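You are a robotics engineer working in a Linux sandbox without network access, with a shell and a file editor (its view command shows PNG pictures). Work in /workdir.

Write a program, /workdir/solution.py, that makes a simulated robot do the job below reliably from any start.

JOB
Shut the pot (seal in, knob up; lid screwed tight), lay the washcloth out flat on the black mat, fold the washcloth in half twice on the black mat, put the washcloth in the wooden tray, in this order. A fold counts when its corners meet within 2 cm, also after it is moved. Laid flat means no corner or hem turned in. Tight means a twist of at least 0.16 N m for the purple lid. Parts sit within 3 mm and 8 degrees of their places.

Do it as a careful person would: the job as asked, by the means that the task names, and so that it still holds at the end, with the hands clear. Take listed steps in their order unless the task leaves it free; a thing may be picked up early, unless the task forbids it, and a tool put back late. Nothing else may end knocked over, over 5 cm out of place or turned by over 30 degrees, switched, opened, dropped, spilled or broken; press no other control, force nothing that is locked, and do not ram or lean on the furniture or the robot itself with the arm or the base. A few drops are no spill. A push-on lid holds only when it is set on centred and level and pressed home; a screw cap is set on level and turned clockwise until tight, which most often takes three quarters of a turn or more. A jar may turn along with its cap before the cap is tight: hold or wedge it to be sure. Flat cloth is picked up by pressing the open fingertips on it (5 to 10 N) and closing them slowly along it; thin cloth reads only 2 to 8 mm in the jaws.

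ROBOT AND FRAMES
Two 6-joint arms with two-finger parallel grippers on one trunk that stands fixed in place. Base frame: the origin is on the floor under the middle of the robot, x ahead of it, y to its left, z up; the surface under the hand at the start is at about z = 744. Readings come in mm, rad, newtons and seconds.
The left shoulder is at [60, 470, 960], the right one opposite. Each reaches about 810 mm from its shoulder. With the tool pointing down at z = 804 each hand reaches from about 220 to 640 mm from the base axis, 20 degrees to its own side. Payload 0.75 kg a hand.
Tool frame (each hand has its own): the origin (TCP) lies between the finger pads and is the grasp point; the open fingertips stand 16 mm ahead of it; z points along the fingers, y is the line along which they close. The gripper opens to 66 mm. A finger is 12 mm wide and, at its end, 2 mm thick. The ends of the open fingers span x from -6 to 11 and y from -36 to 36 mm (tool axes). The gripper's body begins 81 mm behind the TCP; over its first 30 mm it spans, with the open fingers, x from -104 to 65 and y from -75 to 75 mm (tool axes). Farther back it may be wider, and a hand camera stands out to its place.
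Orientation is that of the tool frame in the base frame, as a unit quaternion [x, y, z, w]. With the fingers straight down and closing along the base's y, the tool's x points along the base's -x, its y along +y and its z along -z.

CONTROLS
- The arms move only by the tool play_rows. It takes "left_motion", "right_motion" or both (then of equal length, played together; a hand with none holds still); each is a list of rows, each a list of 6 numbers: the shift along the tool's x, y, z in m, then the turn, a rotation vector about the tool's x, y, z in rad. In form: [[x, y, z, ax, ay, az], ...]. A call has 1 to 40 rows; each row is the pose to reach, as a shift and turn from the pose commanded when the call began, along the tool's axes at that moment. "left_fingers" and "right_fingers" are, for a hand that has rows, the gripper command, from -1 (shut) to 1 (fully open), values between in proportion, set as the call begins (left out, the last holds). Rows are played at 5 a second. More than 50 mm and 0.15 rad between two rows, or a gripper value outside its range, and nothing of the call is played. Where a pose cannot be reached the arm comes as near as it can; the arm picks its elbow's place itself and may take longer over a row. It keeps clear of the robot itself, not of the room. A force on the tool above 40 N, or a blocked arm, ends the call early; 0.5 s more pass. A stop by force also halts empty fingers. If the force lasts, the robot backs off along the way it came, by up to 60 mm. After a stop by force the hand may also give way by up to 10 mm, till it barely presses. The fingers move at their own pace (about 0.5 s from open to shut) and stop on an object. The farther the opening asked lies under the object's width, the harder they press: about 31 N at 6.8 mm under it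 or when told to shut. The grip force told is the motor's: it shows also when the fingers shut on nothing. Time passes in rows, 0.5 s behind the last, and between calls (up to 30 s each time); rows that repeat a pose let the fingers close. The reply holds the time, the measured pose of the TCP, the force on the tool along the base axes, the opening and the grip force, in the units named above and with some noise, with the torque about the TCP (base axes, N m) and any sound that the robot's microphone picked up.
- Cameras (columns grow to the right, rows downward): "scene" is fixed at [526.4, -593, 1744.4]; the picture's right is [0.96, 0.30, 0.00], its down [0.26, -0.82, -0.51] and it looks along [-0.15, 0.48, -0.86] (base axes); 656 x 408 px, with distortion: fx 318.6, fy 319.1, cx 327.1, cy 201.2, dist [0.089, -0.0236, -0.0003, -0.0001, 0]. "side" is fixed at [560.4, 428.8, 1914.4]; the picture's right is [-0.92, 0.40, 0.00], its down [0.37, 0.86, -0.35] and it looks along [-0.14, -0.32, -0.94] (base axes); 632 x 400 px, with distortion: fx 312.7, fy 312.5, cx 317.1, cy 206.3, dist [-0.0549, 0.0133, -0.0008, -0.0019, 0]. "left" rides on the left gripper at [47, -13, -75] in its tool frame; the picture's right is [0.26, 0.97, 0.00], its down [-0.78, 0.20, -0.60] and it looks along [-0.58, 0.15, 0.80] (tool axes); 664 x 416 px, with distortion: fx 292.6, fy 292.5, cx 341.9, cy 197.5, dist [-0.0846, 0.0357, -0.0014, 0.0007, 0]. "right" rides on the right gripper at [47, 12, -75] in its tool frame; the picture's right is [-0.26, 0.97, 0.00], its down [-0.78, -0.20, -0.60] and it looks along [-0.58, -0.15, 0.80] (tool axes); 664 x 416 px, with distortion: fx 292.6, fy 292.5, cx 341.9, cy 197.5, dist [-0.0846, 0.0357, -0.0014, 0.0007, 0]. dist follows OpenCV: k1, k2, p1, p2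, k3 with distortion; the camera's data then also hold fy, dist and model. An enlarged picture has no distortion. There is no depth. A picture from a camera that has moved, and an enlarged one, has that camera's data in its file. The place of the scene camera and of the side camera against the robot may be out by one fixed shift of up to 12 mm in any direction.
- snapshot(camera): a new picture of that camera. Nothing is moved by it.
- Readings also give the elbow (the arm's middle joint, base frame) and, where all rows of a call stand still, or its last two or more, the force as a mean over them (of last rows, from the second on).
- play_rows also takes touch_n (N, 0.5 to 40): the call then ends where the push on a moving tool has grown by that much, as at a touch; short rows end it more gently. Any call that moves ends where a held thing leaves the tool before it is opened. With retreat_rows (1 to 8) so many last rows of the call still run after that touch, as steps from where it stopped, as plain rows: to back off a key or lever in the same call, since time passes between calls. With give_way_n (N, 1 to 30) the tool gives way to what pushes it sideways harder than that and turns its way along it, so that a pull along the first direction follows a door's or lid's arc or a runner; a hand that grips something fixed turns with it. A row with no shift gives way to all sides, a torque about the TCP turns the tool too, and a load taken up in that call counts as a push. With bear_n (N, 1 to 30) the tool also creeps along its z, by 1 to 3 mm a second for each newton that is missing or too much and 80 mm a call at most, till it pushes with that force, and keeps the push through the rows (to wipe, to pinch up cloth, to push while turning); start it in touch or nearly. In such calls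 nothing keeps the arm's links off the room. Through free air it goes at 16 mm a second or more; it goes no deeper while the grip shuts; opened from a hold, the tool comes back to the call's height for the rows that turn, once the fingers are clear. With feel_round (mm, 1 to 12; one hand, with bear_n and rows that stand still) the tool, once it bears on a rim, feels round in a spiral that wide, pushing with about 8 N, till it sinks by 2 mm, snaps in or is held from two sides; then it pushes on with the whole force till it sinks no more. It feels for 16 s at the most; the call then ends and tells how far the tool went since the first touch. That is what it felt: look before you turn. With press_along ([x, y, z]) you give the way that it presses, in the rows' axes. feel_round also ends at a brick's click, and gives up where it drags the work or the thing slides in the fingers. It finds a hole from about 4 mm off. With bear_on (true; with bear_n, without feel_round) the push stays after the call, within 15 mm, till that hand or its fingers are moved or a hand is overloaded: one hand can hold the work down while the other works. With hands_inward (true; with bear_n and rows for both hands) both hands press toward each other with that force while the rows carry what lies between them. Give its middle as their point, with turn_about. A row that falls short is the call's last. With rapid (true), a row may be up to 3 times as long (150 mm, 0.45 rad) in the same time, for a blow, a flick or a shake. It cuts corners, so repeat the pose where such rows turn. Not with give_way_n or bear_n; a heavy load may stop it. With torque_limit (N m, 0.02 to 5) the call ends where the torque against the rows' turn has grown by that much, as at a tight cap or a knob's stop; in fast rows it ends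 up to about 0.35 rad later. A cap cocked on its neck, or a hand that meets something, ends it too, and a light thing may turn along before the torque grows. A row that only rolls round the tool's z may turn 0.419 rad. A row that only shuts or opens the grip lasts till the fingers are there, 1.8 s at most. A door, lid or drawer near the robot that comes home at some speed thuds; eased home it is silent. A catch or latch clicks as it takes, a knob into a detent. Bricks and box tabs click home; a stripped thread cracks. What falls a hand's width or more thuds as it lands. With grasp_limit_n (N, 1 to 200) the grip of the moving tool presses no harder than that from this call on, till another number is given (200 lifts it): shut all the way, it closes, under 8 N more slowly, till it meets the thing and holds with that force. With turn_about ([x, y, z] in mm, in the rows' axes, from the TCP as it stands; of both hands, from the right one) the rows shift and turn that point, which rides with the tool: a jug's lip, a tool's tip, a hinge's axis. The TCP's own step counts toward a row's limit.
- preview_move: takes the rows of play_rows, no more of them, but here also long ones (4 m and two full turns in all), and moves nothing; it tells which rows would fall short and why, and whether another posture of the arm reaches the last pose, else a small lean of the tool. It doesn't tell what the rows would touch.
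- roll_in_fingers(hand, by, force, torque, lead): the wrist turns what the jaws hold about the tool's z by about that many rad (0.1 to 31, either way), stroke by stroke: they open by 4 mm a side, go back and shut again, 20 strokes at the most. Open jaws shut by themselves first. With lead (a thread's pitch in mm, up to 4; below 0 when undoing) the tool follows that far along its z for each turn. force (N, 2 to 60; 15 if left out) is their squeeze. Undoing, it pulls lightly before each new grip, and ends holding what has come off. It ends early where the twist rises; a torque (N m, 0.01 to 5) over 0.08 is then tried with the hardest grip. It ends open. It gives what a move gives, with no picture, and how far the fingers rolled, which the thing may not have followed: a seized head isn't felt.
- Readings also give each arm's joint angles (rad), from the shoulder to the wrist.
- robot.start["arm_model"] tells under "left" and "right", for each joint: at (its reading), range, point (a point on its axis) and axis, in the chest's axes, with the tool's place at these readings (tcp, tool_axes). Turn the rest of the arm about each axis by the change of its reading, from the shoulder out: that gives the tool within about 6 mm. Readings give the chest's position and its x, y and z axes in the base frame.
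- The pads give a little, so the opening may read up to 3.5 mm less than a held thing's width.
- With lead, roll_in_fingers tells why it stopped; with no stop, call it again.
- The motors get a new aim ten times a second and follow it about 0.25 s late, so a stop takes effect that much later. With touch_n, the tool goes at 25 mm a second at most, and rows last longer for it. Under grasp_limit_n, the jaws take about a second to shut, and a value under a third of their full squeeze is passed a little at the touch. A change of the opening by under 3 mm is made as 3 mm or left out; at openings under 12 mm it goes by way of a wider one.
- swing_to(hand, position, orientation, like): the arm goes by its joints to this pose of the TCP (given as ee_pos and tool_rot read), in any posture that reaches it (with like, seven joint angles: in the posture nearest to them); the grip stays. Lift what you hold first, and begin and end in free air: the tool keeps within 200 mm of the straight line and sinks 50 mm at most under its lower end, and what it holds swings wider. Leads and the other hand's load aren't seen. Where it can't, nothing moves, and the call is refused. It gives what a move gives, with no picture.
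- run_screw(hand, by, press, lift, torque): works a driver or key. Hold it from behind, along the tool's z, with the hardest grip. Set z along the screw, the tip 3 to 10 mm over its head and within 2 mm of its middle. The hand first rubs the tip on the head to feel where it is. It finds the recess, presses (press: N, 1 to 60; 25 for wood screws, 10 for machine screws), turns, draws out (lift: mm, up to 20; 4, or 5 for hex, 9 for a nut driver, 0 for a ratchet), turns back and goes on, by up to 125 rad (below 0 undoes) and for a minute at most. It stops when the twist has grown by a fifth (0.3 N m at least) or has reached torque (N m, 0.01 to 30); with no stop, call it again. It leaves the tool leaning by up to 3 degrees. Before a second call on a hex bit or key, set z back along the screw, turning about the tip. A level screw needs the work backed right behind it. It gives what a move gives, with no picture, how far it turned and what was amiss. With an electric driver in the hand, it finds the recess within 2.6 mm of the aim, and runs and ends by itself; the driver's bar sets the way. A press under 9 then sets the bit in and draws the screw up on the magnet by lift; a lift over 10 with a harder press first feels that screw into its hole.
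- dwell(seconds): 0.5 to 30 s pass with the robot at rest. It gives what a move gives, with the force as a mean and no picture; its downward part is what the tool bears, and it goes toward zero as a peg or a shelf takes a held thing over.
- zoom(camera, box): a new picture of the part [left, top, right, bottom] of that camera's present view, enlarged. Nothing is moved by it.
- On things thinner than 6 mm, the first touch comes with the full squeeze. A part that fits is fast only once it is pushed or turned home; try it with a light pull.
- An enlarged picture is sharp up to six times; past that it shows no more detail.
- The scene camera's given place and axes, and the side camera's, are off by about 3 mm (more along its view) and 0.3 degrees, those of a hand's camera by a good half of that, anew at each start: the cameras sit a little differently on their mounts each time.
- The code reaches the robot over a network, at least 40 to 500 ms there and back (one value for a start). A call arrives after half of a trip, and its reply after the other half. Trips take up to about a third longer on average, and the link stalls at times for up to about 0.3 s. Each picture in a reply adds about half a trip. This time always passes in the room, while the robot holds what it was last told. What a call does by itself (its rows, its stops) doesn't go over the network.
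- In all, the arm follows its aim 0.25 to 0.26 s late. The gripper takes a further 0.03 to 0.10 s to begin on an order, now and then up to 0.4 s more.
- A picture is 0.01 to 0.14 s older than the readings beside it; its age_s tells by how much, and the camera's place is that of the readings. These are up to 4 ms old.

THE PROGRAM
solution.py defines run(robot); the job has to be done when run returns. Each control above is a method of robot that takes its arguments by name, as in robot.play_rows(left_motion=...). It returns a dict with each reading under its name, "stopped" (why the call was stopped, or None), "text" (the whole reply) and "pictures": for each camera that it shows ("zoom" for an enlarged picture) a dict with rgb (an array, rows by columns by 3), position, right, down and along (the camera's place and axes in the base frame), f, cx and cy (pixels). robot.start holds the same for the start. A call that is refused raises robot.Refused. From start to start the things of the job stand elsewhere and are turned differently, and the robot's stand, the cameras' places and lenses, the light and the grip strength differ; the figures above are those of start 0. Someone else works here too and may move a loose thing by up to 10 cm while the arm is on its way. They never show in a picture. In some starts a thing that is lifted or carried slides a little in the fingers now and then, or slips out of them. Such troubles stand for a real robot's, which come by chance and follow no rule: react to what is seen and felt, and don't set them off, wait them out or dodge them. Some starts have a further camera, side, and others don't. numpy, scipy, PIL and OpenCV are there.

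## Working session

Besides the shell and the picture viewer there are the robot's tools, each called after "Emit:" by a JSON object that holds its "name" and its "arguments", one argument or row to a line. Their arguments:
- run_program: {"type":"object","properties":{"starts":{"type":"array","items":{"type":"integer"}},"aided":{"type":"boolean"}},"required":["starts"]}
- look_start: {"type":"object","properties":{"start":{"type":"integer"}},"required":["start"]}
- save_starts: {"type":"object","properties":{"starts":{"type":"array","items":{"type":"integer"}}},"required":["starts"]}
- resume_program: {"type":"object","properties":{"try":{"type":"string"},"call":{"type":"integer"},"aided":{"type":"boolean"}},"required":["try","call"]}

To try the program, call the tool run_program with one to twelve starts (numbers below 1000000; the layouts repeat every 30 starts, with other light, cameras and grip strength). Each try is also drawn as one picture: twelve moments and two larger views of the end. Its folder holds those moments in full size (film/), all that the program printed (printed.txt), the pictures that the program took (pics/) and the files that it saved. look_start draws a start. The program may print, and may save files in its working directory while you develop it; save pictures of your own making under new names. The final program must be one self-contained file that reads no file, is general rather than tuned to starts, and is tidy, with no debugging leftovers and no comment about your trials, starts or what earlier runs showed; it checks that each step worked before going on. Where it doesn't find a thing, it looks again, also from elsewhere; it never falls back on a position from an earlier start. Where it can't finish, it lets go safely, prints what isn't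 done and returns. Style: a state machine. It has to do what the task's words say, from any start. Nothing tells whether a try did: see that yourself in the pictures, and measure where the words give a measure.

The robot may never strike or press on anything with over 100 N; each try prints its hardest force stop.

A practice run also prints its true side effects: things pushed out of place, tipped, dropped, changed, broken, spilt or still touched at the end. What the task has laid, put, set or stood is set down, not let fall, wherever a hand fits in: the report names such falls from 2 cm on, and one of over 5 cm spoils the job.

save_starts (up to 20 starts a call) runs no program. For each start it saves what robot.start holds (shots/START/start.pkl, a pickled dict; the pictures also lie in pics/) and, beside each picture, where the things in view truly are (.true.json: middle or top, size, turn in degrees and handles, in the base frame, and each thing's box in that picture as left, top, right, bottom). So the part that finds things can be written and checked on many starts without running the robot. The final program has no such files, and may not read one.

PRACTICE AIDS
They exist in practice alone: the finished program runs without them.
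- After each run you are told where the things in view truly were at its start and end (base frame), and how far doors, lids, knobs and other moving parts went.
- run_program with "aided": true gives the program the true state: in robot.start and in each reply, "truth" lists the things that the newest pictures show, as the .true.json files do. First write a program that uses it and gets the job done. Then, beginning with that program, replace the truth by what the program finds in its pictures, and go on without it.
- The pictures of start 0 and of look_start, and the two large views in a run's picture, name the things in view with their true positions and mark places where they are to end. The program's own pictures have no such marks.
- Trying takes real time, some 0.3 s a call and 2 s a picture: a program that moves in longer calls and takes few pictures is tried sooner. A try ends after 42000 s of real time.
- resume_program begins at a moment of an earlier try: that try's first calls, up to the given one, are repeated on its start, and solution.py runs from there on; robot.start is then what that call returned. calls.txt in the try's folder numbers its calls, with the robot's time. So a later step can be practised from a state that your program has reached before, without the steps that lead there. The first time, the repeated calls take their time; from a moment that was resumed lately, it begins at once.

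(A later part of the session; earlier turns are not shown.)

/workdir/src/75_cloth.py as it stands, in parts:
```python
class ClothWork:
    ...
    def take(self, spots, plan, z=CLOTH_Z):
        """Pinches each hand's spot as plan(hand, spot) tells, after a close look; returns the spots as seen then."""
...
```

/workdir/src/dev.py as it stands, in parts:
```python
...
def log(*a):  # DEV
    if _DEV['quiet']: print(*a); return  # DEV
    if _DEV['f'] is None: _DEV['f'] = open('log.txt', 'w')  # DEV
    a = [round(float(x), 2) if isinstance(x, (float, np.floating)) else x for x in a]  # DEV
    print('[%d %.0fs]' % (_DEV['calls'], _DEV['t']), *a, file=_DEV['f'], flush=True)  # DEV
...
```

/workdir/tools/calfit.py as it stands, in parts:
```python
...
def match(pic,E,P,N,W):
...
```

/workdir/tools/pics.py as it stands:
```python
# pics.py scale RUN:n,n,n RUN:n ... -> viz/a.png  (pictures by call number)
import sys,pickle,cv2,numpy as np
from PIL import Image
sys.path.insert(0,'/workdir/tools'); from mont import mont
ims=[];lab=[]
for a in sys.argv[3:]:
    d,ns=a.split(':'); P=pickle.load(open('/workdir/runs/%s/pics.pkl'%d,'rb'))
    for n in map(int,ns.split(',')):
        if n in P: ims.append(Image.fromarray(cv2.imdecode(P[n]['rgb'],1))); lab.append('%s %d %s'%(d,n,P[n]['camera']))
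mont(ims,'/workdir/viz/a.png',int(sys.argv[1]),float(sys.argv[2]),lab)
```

```bash
cd /workdir
cat > tools/summ.py <<'E'
# one line per attempt
import sys,glob,re
for d in sorted(sum((glob.glob('/workdir/runs/%s*'%a) for a in sys.argv[1:]),[])):
    out=[];cl=''
    for l in open(d+'/log.txt'):
        m=re.match(r'\[(\d+) (\d+)s\] (.*)',l)
        if not m:
            if 'Error' in l: out.append('EXC '+l.strip())
            continue
        n,t,x=m.groups()
        if x.startswith('cloth'): cl=x
        if x.startswith('STATE') and not re.search('judge|find_cl|survey|look_into',x): out.append(('\n   ' if 'trail' in x or 'fold_once' in x else '')+x.split()[1]+'@'+n)
        if x.startswith('HANG'): out.append(x.split()[1][0].upper()+' h'+x.split()[2][:-2]+' '+''.join(re.findall(r'array\(\[ *(\d+)',x)))
        if x.startswith('TROUBLE'): out.append('!'+' '.join(x.split()[2:])[:22]+'@'+n)
        if re.match(r' *shut \w+ 0\.[0-3] ',x): out.append('EMPTY@'+n)
        if 'out of reach' in x and 'told' in x: out.append('OOR@'+n)
        if 'stopped:' in x: out.append('STOP@'+n+'('+x.split('stopped:')[1][:25]+')')
        if x.startswith('sheet') and out and re.match('lay|iron|fold|stow',[o for o in out if '@' in o and o.strip()[0].islower()][-1].strip() if any('@' in o and o.strip()[0].islower() for o in out) else ''):
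            k=re.search(r'open ([\d.]+) top ([\d.]+) pairs (\d+) all (\d+)',cl)
            out.append('[%s gap %s]'%('o%s t%s p%s a%s'%k.groups() if k else '',max(map(float,re.search(r'gaps \[(.*?)\]',x).group(1).split()))))
        if x.startswith(('END','HALT')): out.append(x+' '+t+'s')
    print(d.split('/')[-1],' '.join(out))
E
python3 tools/summ.py 050
```

```text
050_start0 
   trail@27 L h264 72 
   trail@52 L h298 113 
   trail@77 R h358 79 stretch@92 !from close by the clot@98 
   trail@109 !the cloth is out of re@113 
   trail@122 L h316 80 stretch@137 !the cloth is out of re@154 
   trail@165 L h316 81 stretch@180 HALT stretch 344s
050_start1 
   trail@27 L h266 74 
   trail@52 R h334 77 stretch@67 !from close by the clot@73 
   trail@84 L h306 86 stretch@99 lay@122 [o0.74 t41.0 p272 a333 gap 12.3] 
   trail@134 L h342 25 stretch@149 !from close by the clot@155 
   trail@166 R h310 84 stretch@181 HALT stretch 350s
050_start12 
   trail@27 L h344 48 stretch@42 lay@65 [o1.0 t9.0 p293 a412 gap 11.5] iron@76 [o1.0 t8.0 p293 a412 gap 11.5] lay@98 [o0.98 t20.0 p289 a400 gap 9.4] lay@117 [o1.0 t7.0 p291 a415 gap 4.4] 
   fold_once@128 [o0.5 t17.0 p19 a297 gap 4.4] fold_twice@147 [o0.29 t33.0 p182 a191 gap 7.2] !the second fold is not@166 HALT fold_twice 285s
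050_start17 
   trail@27 L h274 99 
   trail@52 R h220 53 
   trail@77 L h296 70 
   trail@102 R h262 127 
   trail@127 R h328 82 stretch@142 !from close by the clot@148 
   trail@159 R h326 82 stretch@174 HALT stretch 345s
050_start2 
   trail@27 EMPTY@34 EMPTY@42 !from close by the clot@47 
   trail@55 L h318 29 stretch@70 lay@93 [o0.98 t14.0 p284 a408 gap 11.1] iron@104 [o0.99 t16.0 p283 a403 gap 3.7] 
   trail@118 R h320 81 stretch@133 lay@156 [o1.0 t10.0 p286 a415 gap 9.7] iron@167 HALT iron 331s
050_start23 
   trail@27 L h262 61 
   trail@52 L h320 106 stretch@67 !from close by the clot@73 
   trail@84 L h314 71 stretch@99 !from close by the clot@105 
   trail@116 L h254 85 
   trail@141 R h342 58 stretch@156 !from close by the clot@162 
   trail@173 L h310 73 stretch@188 HALT stretch 358s
050_start3 
   trail@27 L h288 61 
   trail@52 L h336 54 stretch@67 !from close by the clot@73 
   trail@84 R h358 54 stretch@99 !from close by the clot@105 
   trail@116 R h368 29 stretch@131 lay@154 [o0.98 t15.0 p293 a410 gap 8.8] iron@165 [o0.98 t14.0 p292 a408 gap 10.2] lay@187 HALT lay 331s
050_start5 
   trail@27 L h302 79 
   trail@52 R h326 74 stretch@67 !from close by the clot@73 
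   trail@84 R h314 70 stretch@99 !from close by the clot@105 
   trail@116 L h238 113 
   trail@141 L h302 20 
   trail@166 L h296 33 HALT find_cloth 342s
050_start8 
   trail@27 L h288 104 
   trail@52 R h322 64 stretch@67 lay@90 [o0.84 t22.0 p292 a397 gap 15.5] lay@109 [o0.99 t14.0 p290 a414 gap 8.0] !from close by the clot@123 [o0.99 t14.0 p290 a414 gap 7.9] 
   fold_once@132 !the far hem does not l@143 [o0.79 t24.0 p239 a366 gap 6.4] !from close by the clot@157 [o0.79 t24.0 p239 a366 gap 6.6] 
   trail@166 L h346 48 stretch@181 lay@204 HALT lay 358s
050_start9 
   trail@27 L h330 108 stretch@42 !from close by the clot@48 
   trail@59 L h324 51 stretch@74 !from close by the clot@80 
   trail@91 OOR@97 !the hand did not get t@97 
   trail@106 R h296 39 
   trail@131 L h340 61 stretch@146 lay@169 [o0.8 t28.0 p277 a383 gap 2.4] HALT judge_cloth 346s
```

```bash
cd /workdir && ls src tools && wc -l src/*
```

```text
src:
10_geometry.py
20_picture.py
30_arm.py
40_survey.py
50_rounds.py
55_pot.py
60_clothview.py
62_tray.py
70_hand.py
75_cloth.py
90_main.py
dev.py

tools:
calfit.py
calfit2.py
calfit3.py
cam.py
camerr.py
flow.py
hy.py
hy2.py
mont.py
off.py
pics.py
summ.py
t2.py
t_mask.py
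t_tray.py
   111 src/10_geometry.py
   201 src/20_picture.py
   323 src/30_arm.py
    79 src/40_survey.py
    89 src/50_rounds.py
   220 src/55_pot.py
   211 src/60_clothview.py
    33 src/62_tray.py
   212 src/70_hand.py
   354 src/75_cloth.py
   162 src/90_main.py
   115 src/dev.py
  2110 total
```

```bash
cd /workdir && cat src/75_cloth.py
```

```text
class ClothWork:
    """Spreads, folds and stows the cloth."""

    LEFTWARDS = np.pi / 2
    # How far the hands are from the tail of a cloth that they pull taut before folding it, and how high.
    PULL_SPAN, PULL_Z = 241.0, 110.0
    # Heights over the shares of the way across a fold.
    HIGH_ARC = ((0.35, 135), (0.6, 115), (0.82, 72), (0.95, 35))
    LOW_ARC = ((0.35, 112), (0.6, 78), (0.78, 40), (0.9, 22))

    def __init__(self, rig, mat, pot):
        self.rig, self.mat, self.pot = rig, mat, pot
        self.hands = Hands(rig)
        self.left, self.right = self.hands.both
        self.lead, self.helper = self.hands.both
        self.view = self.sheet = self.hem = self.tail = self.tail_place = self.tray = None
        self.hanging = 0.0
        self.tried = []

    def see(self, cameras, centre, half, z=CLOTH_Z):
        """The cloth round centre, as these cameras show it from where they are."""
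        plan = Plan(centre, half, 1.0 if np.max(half) < 160 else 1.5)
        box = at_height(plan.xy[::10, ::10].reshape(-1, 2), z)
        view = ClothView(plan, [self.rig.look_at(camera, box) for camera in cameras], z)
        log_cloth(self.rig)  # DEV
        return view

    def watch(self, hands, centre, half, z=CLOTH_Z):
        """The cloth round centre, seen from above by these hands and by the scene camera."""
        arms = [hand.arm for hand in hands]
        self.rig.move({arm: [lifted(arm, 860), halfway(arm, lifted(arm, 860), watch_pose(arm, centre)),
                             watch_pose(arm, centre)] for arm in arms},
                      speed=200, rest=2, openings={arm: FULL_OPENING for arm in arms})
        view = self.see([arm.name for arm in arms] + ["scene"], centre, half, z)
        if not view.found:
            raise Trouble("the cloth is not where it was")
        return view

    def locate(self):
        """Where the cloth lies, roughly."""
        park(self.rig)
        scene = self.rig.look("scene")
        self.mat = find_mat(scene) or self.mat
        plan = Plan(self.mat.place([30, 0]), [280, 620], 3)
        view = ClothView(plan, [scene])
        for arm, side in ((self.rig.left, 380), (self.rig.right, -380), (self.rig.left, 0)):
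            if not view.found:
                self.rig.move({arm: watch_pose(arm, self.mat.place([0, side]))}, speed=200, rest=2)
                view = ClothView(plan, [self.rig.look(arm.name)])
        if not view.found:
            raise Trouble("the cloth was not found")
        return view.middle

    def look(self, centre=None, half=260):
        centre = self.locate() if centre is None else centre
        hands = [hand for hand in self.hands.both if hand.arm.side * centre[1] > -200]
        self.view = self.watch(hands, centre, half)
        self.sheet = Sheet(self.view)

    def floor(self, spot):
        """The height of what the cloth lies on at this spot, over the mat's."""
        if self.tray is not None and (np.abs(self.tray.local(spot.place)) < TRAY_HALF).all():
            return TRAY_FLOOR_Z - MAT_Z
        on_mat = any(self.mat.holds(spot.place + depth * spot.inward, -3) for depth in (-8, Hand.SCOOP_DEPTH))
        return 0.0 if on_mat else TABLE_Z - MAT_Z

    def scoop_plan(self, **options):
        return lambda hand, spot: hand.plan_scoop(spot, self.floor(spot), **options)

    def take(self, spots, plan, z=CLOTH_Z):
        """Pinches each hand's spot as plan(hand, spot) tells, after a close look; returns the spots as seen then."""
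        spots, empty = dict(spots), list(spots)
        for _ in range(3):
            self.hands.hover({hand: plan(hand, spots[hand]) for hand in empty})
            for hand in empty:
                view = self.see([hand.arm.name], spots[hand].place + 20 * spots[hand].inward, 80, z)
                before = spots[hand].place  # DEV
                spots[hand] = spots[hand].seen_in(view) if view.found else None
                if spots[hand] is None:
                    raise Trouble("from close by the cloth does not look as it did")
                log("  close look", hand.arm.name, before, spots[hand].place - before, "err", corner_error(self.rig, before), corner_error(self.rig, spots[hand].place))  # DEV
            self.hands.pinch({hand: plan(hand, spots[hand]) for hand in empty})
            empty = [hand for hand in empty if not hand.holds]
            if not empty:
                return spots
            self.hands.release(empty)
        raise Trouble("the fingers closed on nothing")

    def edges(self):
        """Places to pick the cloth up by. Best is a hem beside a corner: it then hangs with one corner lowest."""
        view, choices = self.view, []
        for corner in view.true_corners:
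            for way, run in zip((1, -1), corner.hems):
                if run >= 54:
                    distance = min(run - 12, 78)
                    choices.append((400 + 50 * corner.score + distance, Edge(corner.view, corner.index + way * distance // 2)))
        for index in range(0, len(view.outline), 8):
            beside = view.along(index, np.arange(-24, 25, 4))
            if view.clear[index] and all(length(corner.place - beside[6]) > 50 for corner in view.corners):
                choices.append((length(beside[6] - view.middle) - 12 * fit_line(beside)[2], Edge(view, index)))
        return [edge for _, edge in sorted(choices, key=lambda choice: -choice[0])
                if length(edge.place - self.pot[:2]) > 75 and all(length(edge.place - p) > 25 for p in self.tried[-3:])]

    def pick_up(self):
        """Takes the cloth by an edge, with the hand that leans least for it, and lifts it clear."""
        plan = self.scoop_plan(freedom=0.4)
        for edge in self.edges():
            pinches = {hand: plan(hand, edge) for hand in self.hands.both}
            leans = {hand: length(pinch.stance[4:]) for hand, pinch in pinches.items() if pinch is not None}
            if leans:
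                break
        else:
            raise Trouble("the cloth is out of reach")
        self.tried.append(edge.place)
        self.lead, self.helper = self.hands.both[::1 if min(leans, key=leans.get) is self.left else -1]
        park(self.rig, [self.helper.arm])
        self.take({self.lead: edge}, plan)
        self.hands.carry([self.hands.raised([self.lead], 60),
                          {self.lead: stance(self.view.middle, 400, self.lead.stance[3])}], 180)

    def trail(self):
        """Lets the cloth hang and drags it over the mat, so that its lowest corner trails flat before the other hand.

        Returns whether it hung long enough to be stretched between that corner and the hand."""
        hand, eye, side = self.lead, self.helper.arm, self.lead.arm.side
        x, y = self.mat.centre
        place = np.array([x - 110, y / 2 + side * 60])
        self.hands.carry([{hand: stance(place, 450, hand.arm.azimuth(place))}], 180)
        self.rig.move({eye: aim_pose(eye, eye.shoulder + [230, side * 40, -10], hand.place - 260 * UP)}, speed=200, rest=2)
        self.hanging = hanging = hanging_length(self.rig.look(eye.name), hand.place)
        log("HANG", hand.arm.name, self.hanging, hang_truth(self.rig, hand.place))  # DEV
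        if hanging < 120:
            raise Trouble("the cloth does not hang from the hand")
        park(self.rig, [eye])
        self.tail_place = np.array([np.clip(x - 140, 350, 420), np.clip(-side * 60, y - 110, y + 110)])
        way = heading(side * np.arcsin(min((170 + side * (y - self.tail_place[1])) / 360, 0.7)))

        def dragged(distance, z):
            return {hand: stance(self.tail_place + distance * way, z, hand.stance[3])}

        self.hands.carry([dragged(-130, hanging + 30)], 180, rest=3)
        self.hands.carry([dragged(10, hanging - 45), dragged(hanging - 50, 90), dragged(hanging - 10, 20)])
        return hanging > 305

    def stretch(self):
        """Takes the trailing corner too and drags the cloth sideways on, so that a neighbouring corner trails."""
        head, hands = self.lead.place[:2], self.hands
        view = self.watch([self.helper], 0.8 * self.tail_place + 0.2 * head, 190)
        ends = [corner for corner in view.true_corners + view.corners
                if length(corner.place - head) > np.linalg.norm(view.outline - head, axis=1).max() - 20]
        if not ends:
            raise Trouble("no corner trails")
        plan = self.scoop_plan(ways=(-self.lead.arm.side,), freedom=0.4)
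        self.tail = self.take({self.helper: ends[0]}, plan)[self.helper]
        span = self.left.stance[:2] - self.right.stance[:2]
        width, turned = max(length(span), self.hanging - 20), self.LEFTWARDS - bearing(span)
        yaws = {hand: hand.stance[3] + turned for hand in hands.both}
        x, y = np.clip(self.mat.centre[0] - 220, 265, 330), self.mat.centre[1] - 5

        def dragged(distance, z):
            return {hand: stance([x + distance, y + hand.arm.side * width / 2], z, yaw) for hand, yaw in yaws.items()}

        hands.carry([hands.raised(yaws, 180), dragged(0, 280)], rest=4)
        hands.carry([dragged(120, 185), dragged(300, 70), dragged(340, 20)])
        hands.release([self.lead])

    def take_neighbour(self):
        """Takes the corner that now trails; the stripes tell which hem joins it to the one that is held."""
        held, side = self.helper.place[:2], self.lead.arm.side
        view = self.watch([self.lead], held + [-170, side * 150], 200)
        corners = [corner for corner in view.true_corners + view.corners
                   if 220 < length(corner.place - held) < 310 and (corner.legs @ unit(held - corner.place)).max() > 0.85]
        if not corners:
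            raise Trouble("no second corner trails")
        corner = min(corners, key=lambda corner: corner.place[0] - 60 * corner.score)
        corner = self.take({self.lead: corner}, self.scoop_plan(ways=(-side,), freedom=0.4))[self.lead]
        leg = corner.leg_towards(held)
        tail_leg = self.tail.striped if leg == corner.striped else 1 - self.tail.striped
        self.hem = Hem({self.lead: corner.legs[leg], self.helper: self.tail.legs[tail_leg]})

    def take_hem(self):
        """Takes two neighbouring corners of a cloth that lies nearly open; False if there are none within reach."""
        def plan(hand, corner):
            way = -np.sign(across(hand.arm.side * (b.place - a.place)) @ corner.inward)
            return hand.plan_scoop(corner, self.floor(corner), ways=(way,))

        corners = [corner for corner in self.view.true_corners if corner.gap < 8]
        pairs = [(a, b) for a in corners for b in corners
                 if 235 < length(a.place - b.place) < CLOTH_SIDE + 15 and a.place[1] > b.place[1] + 100]
        for a, b in sorted(pairs, key=lambda pair: pair[0].place[0] + pair[1].place[0]):
            if plan(self.left, a) is not None and plan(self.right, b) is not None:
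                self.take({self.left: a, self.right: b}, plan)
                self.hem = Hem({self.left: b.place - a.place, self.right: a.place - b.place})
                return True
        return False

    @property
    def flat_place(self):
        """Where the middle of the open cloth is to lie: on the mat, and within both hands' reach for the folds."""
        return np.maximum(self.mat.centre - [37, 55], [478, -25])

    def lay(self):
        """Lets the cloth hang by its hem and draws it flat over the mat, towards the robot."""
        hem, (x, y) = self.hem, self.flat_place
        near = x - CLOTH_SIDE / 2 + Hand.INSET
        far = min(near + 370, 745)

        def at(x, z, swings=Hem.HANGING):
            return hem.stances(np.array([x, y]), z, self.LEFTWARDS, swings)

        self.hands.carry([self.hands.raised(self.hands.both, 120), at(x, 310), at(far, 320)], rest=5)
        show_hands(self.rig, "hem", 200)  # DEV
        self.hands.carry([at(far - 10, 280), at(far - 80, 235), at(near + 50, 55, hem.trailing()),
                          at(near, 8, hem.trailing())], 130)
        self.hands.lay_corners({hand: unit([-1, hand.arm.side]) for hand in self.hands.both}, 5)
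        self.look(self.flat_place, 210)

    @property
    def lies_open(self):
        """Whether the cloth lies open on the mat, square to the robot, but for the tips of its corners."""
        return (self.sheet.measures(CLOTH_SIDE, CLOTH_SIDE, 16, 12, 24) and abs(self.sheet.turn) < 0.25
                and all(self.mat.holds(place, -3) for place in self.sheet.places)
                and length(self.sheet.middle - self.flat_place) < 60)

    def raised_tips(self):
        return [corner for corner in self.sheet.corners if corner.gap > 8]

    def iron(self):
        """Brushes the raised tips of the corners over and presses them flat."""
        for corner in self.raised_tips():
            hand = self.left if corner.place[1] > self.sheet.middle[1] else self.right
            yaws = [bearing(corner.inward), bearing(-corner.inward)]
            tip = hand.level_stance(corner.place + 12 * corner.inward, 1.5, yaws, 1.0)
            if tip is not None:
                inner, middle = (tip + np.r_[depth * corner.inward, 0, 0, 0, 0] for depth in (50, 20))
                self.hands.hover({hand: Pinch(tip, 0)})
                self.hands.brush(hand, [np.r_[at[:2], z, at[3:]] for at, z in ((inner, 50), (inner, 5), (tip, 5))])
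                for at in (tip, middle):
                    self.hands.land({hand: Pinch(at, 0)})
                self.hands.release([hand], 0)
        self.look(self.sheet.middle, 210)

    def swing_over(self, ends, arc, speed):
        starts = {hand: hand.stance for hand in ends}
        stops = [{hand: starts[hand] + share * (ends[hand] - starts[hand]) for hand in ends} for share, _ in arc]
        for stop, (_, z) in zip(stops, arc):
            for at in stop.values():
                at[2] = z
        self.hands.carry(stops + [ends], speed, rest=2)

    def fold_once(self):
        """Takes the near corners, pulls the cloth taut towards the robot and lays them on the far ones."""
        sheet, hands = self.sheet, self.hands
        spots = {self.left: sheet.near_left, self.right: sheet.near_right}
        self.take(spots, lambda hand, corner: hand.plan_scoop(corner, ways=(-hand.arm.side,)))
        span = self.left.stance[:2] - self.right.stance[:2]
        hem = Hem({self.left: -span, self.right: span}, length(span))
        tail = np.array([max(self.mat.centre[0] - 55, 470), self.flat_place[1]])
        hands.carry([hands.raised(spots, 25), hem.stances(tail - [self.PULL_SPAN, 0], self.PULL_Z, self.LEFTWARDS,
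                                                          Hem.HANGING - 0.12)], 100, rest=2)
        view = self.see(["scene"], tail - [30, 0], [110, 220])
        if not view.found:
            raise Trouble("the cloth is not where it was")
        ends = [SheetCorner(view, [1, side]).place for side in (1, -1)]
        log("  tail", ends, [corner_error(self.rig, end) for end in ends])  # DEV
        if abs(length(ends[0] - ends[1]) - CLOTH_SIDE) > 20:
            raise Trouble("the far hem does not lie straight")
        axis = bearing(ends[0] - ends[1])
        ahead = heading(axis - np.pi / 2)
        middle = (ends[0] + ends[1]) / 2
        self.swing_over(hem.stances(middle - Hand.INSET * ahead, 8, axis, Hem.TURNED_OVER), self.HIGH_ARC, 110)
        log_cloth(self.rig, True)  # DEV
        hands.lay_corners({hand: heading(axis - np.pi / 2 + hand.arm.side * np.pi / 4) for hand in spots}, 6)
        self.look(middle - CLOTH_SIDE / 4 * ahead, [140, 210])
        if not self.sheet.measures(CLOTH_SIDE / 2, CLOTH_SIDE, 16, 18, 20):
            raise Trouble("the first fold is not neat")

    def fold_twice(self):
        """Takes both corners of the left end, pulls the cloth taut and lays them on the right end.

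        The right hand, nearer the robot, leans back so that the hands have room side by side."""
        sheet, hands, left, right = self.sheet, self.hands, self.left, self.right
        spots = {left: sheet.far_left, right: sheet.near_left}
        self.take(spots, lambda hand, corner: hand.plan_scoop(corner, thickness=2.2, ways=(1,),
                                                              least_tilt=0.5 * (hand is right)), CLOTH_Z + 2)
        span = left.stance[:2] - right.stance[:2]
        hem = Hem({left: -span, right: span}, length(span))
        tail = np.array([(left.stance[0] + right.stance[0]) / 2, -70 - max(sheet.far_left.place[0] - 485, 0) * 0.7])
        pulled = hem.stances(tail + [0, self.PULL_SPAN], self.PULL_Z, 0.0, {left: Hem.HANGING, right: Hem.HANGING - 0.2})
        pulled[right][4:] = 0.8 * heading(0.7)
        hands.carry([hands.raised(spots, 25), pulled], 100, rest=2)
        view = self.see(["scene"], tail + [20, 30], [140, 90], CLOTH_Z + 1)
        if not view.found:
            raise Trouble("the cloth is not where it was")
        corner = SheetCorner(view, [1, -1])
        log("  tail", corner.place, np.degrees(bearing(corner.inward)), corner_error(self.rig, corner.place))  # DEV
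        axis = wrap(bearing(-corner.inward) + np.pi / 4)
        if abs(axis) > 0.35:
            raise Trouble("the right end does not lie straight")
        middle = corner.place + Hand.SCOOP_DEPTH * corner.inward - hem.width / 2 * heading(axis)
        ends = hem.stances(middle, 10, axis, {left: Hem.TURNED_OVER, right: Hem.TURNED_OVER - 0.28})
        ends[right][4:] = 0.65 * heading(0.1)
        self.swing_over(ends, self.LOW_ARC, 100)
        log_cloth(self.rig, True)  # DEV
        hands.lay_corners({left: heading(axis - np.pi / 4), right: heading(axis - 3 * np.pi / 4)}, 12)
        self.look(corner.place + CLOTH_SIDE / np.sqrt(8) * corner.inward, 140)
        if not self.lies_folded:
            raise Trouble("the second fold is not neat")

    @property
    def lies_folded(self):
        return self.sheet.measures(CLOTH_SIDE / 2, CLOTH_SIDE / 2, 22, 22, 20)

    def find_tray(self):
        pictures = [self.rig.look("scene")]
        if self.right.pinch is None:
            arm = self.rig.right
            self.rig.move({arm: watch_pose(arm, self.mat.place([20, -380]))}, speed=200, rest=2)
            pictures.append(self.rig.look(arm.name))
        return find_tray(pictures, self.mat)

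    def stow(self):
        """Takes all four layers by their open corner and draws the folded cloth into the tray."""
        hand, hands = self.right, self.hands
        park(self.rig, [self.rig.left])
        self.tray = self.find_tray()
        if self.tray is None:
            raise Trouble("the tray was not found")
        self.take({hand: self.sheet.far_right}, lambda hand, corner: hand.plan_straddle(corner, 21), CLOTH_Z + 4)
        first = hand.stance
        hands.carry([hands.raised([hand], 30)], 60)
        hands.carry([{hand: first + [-15, 15, 110, 0, 0, 0]}, {hand: first + [-40, 40, 225, 0, 0, 0]}], 130)
        tray = self.find_tray()
        if tray is not None and length(tray.centre - self.tray.centre) > 20:
            self.tray = tray
        yaw = wrap(self.tray.yaw, np.pi / 2) - np.pi / 4

        def at(distance, z):
            return {hand: stance(self.tray.centre + distance * heading(yaw), z, yaw)}

        hands.carry([at(-130, 245), at(-125, 200)], 130, rest=3)
        hands.carry([at(-70, 165), at(10, 95), at(70, 35), at(85, 8)], 90, rest=2)
        hands.release([hand])

    def check_stowed(self):
        self.view = self.watch([self.right], self.tray.centre, 190, TRAY_FLOOR_Z + 4)
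        self.sheet = Sheet(self.view)
        self.tray = self.find_tray() or self.tray
        if not (np.abs(self.tray.local(self.sheet.places)) < TRAY_HALF + 8).all():
            raise Trouble("the cloth does not lie within the tray")
        if not self.lies_folded:
            raise Trouble("the folds have come apart")
```

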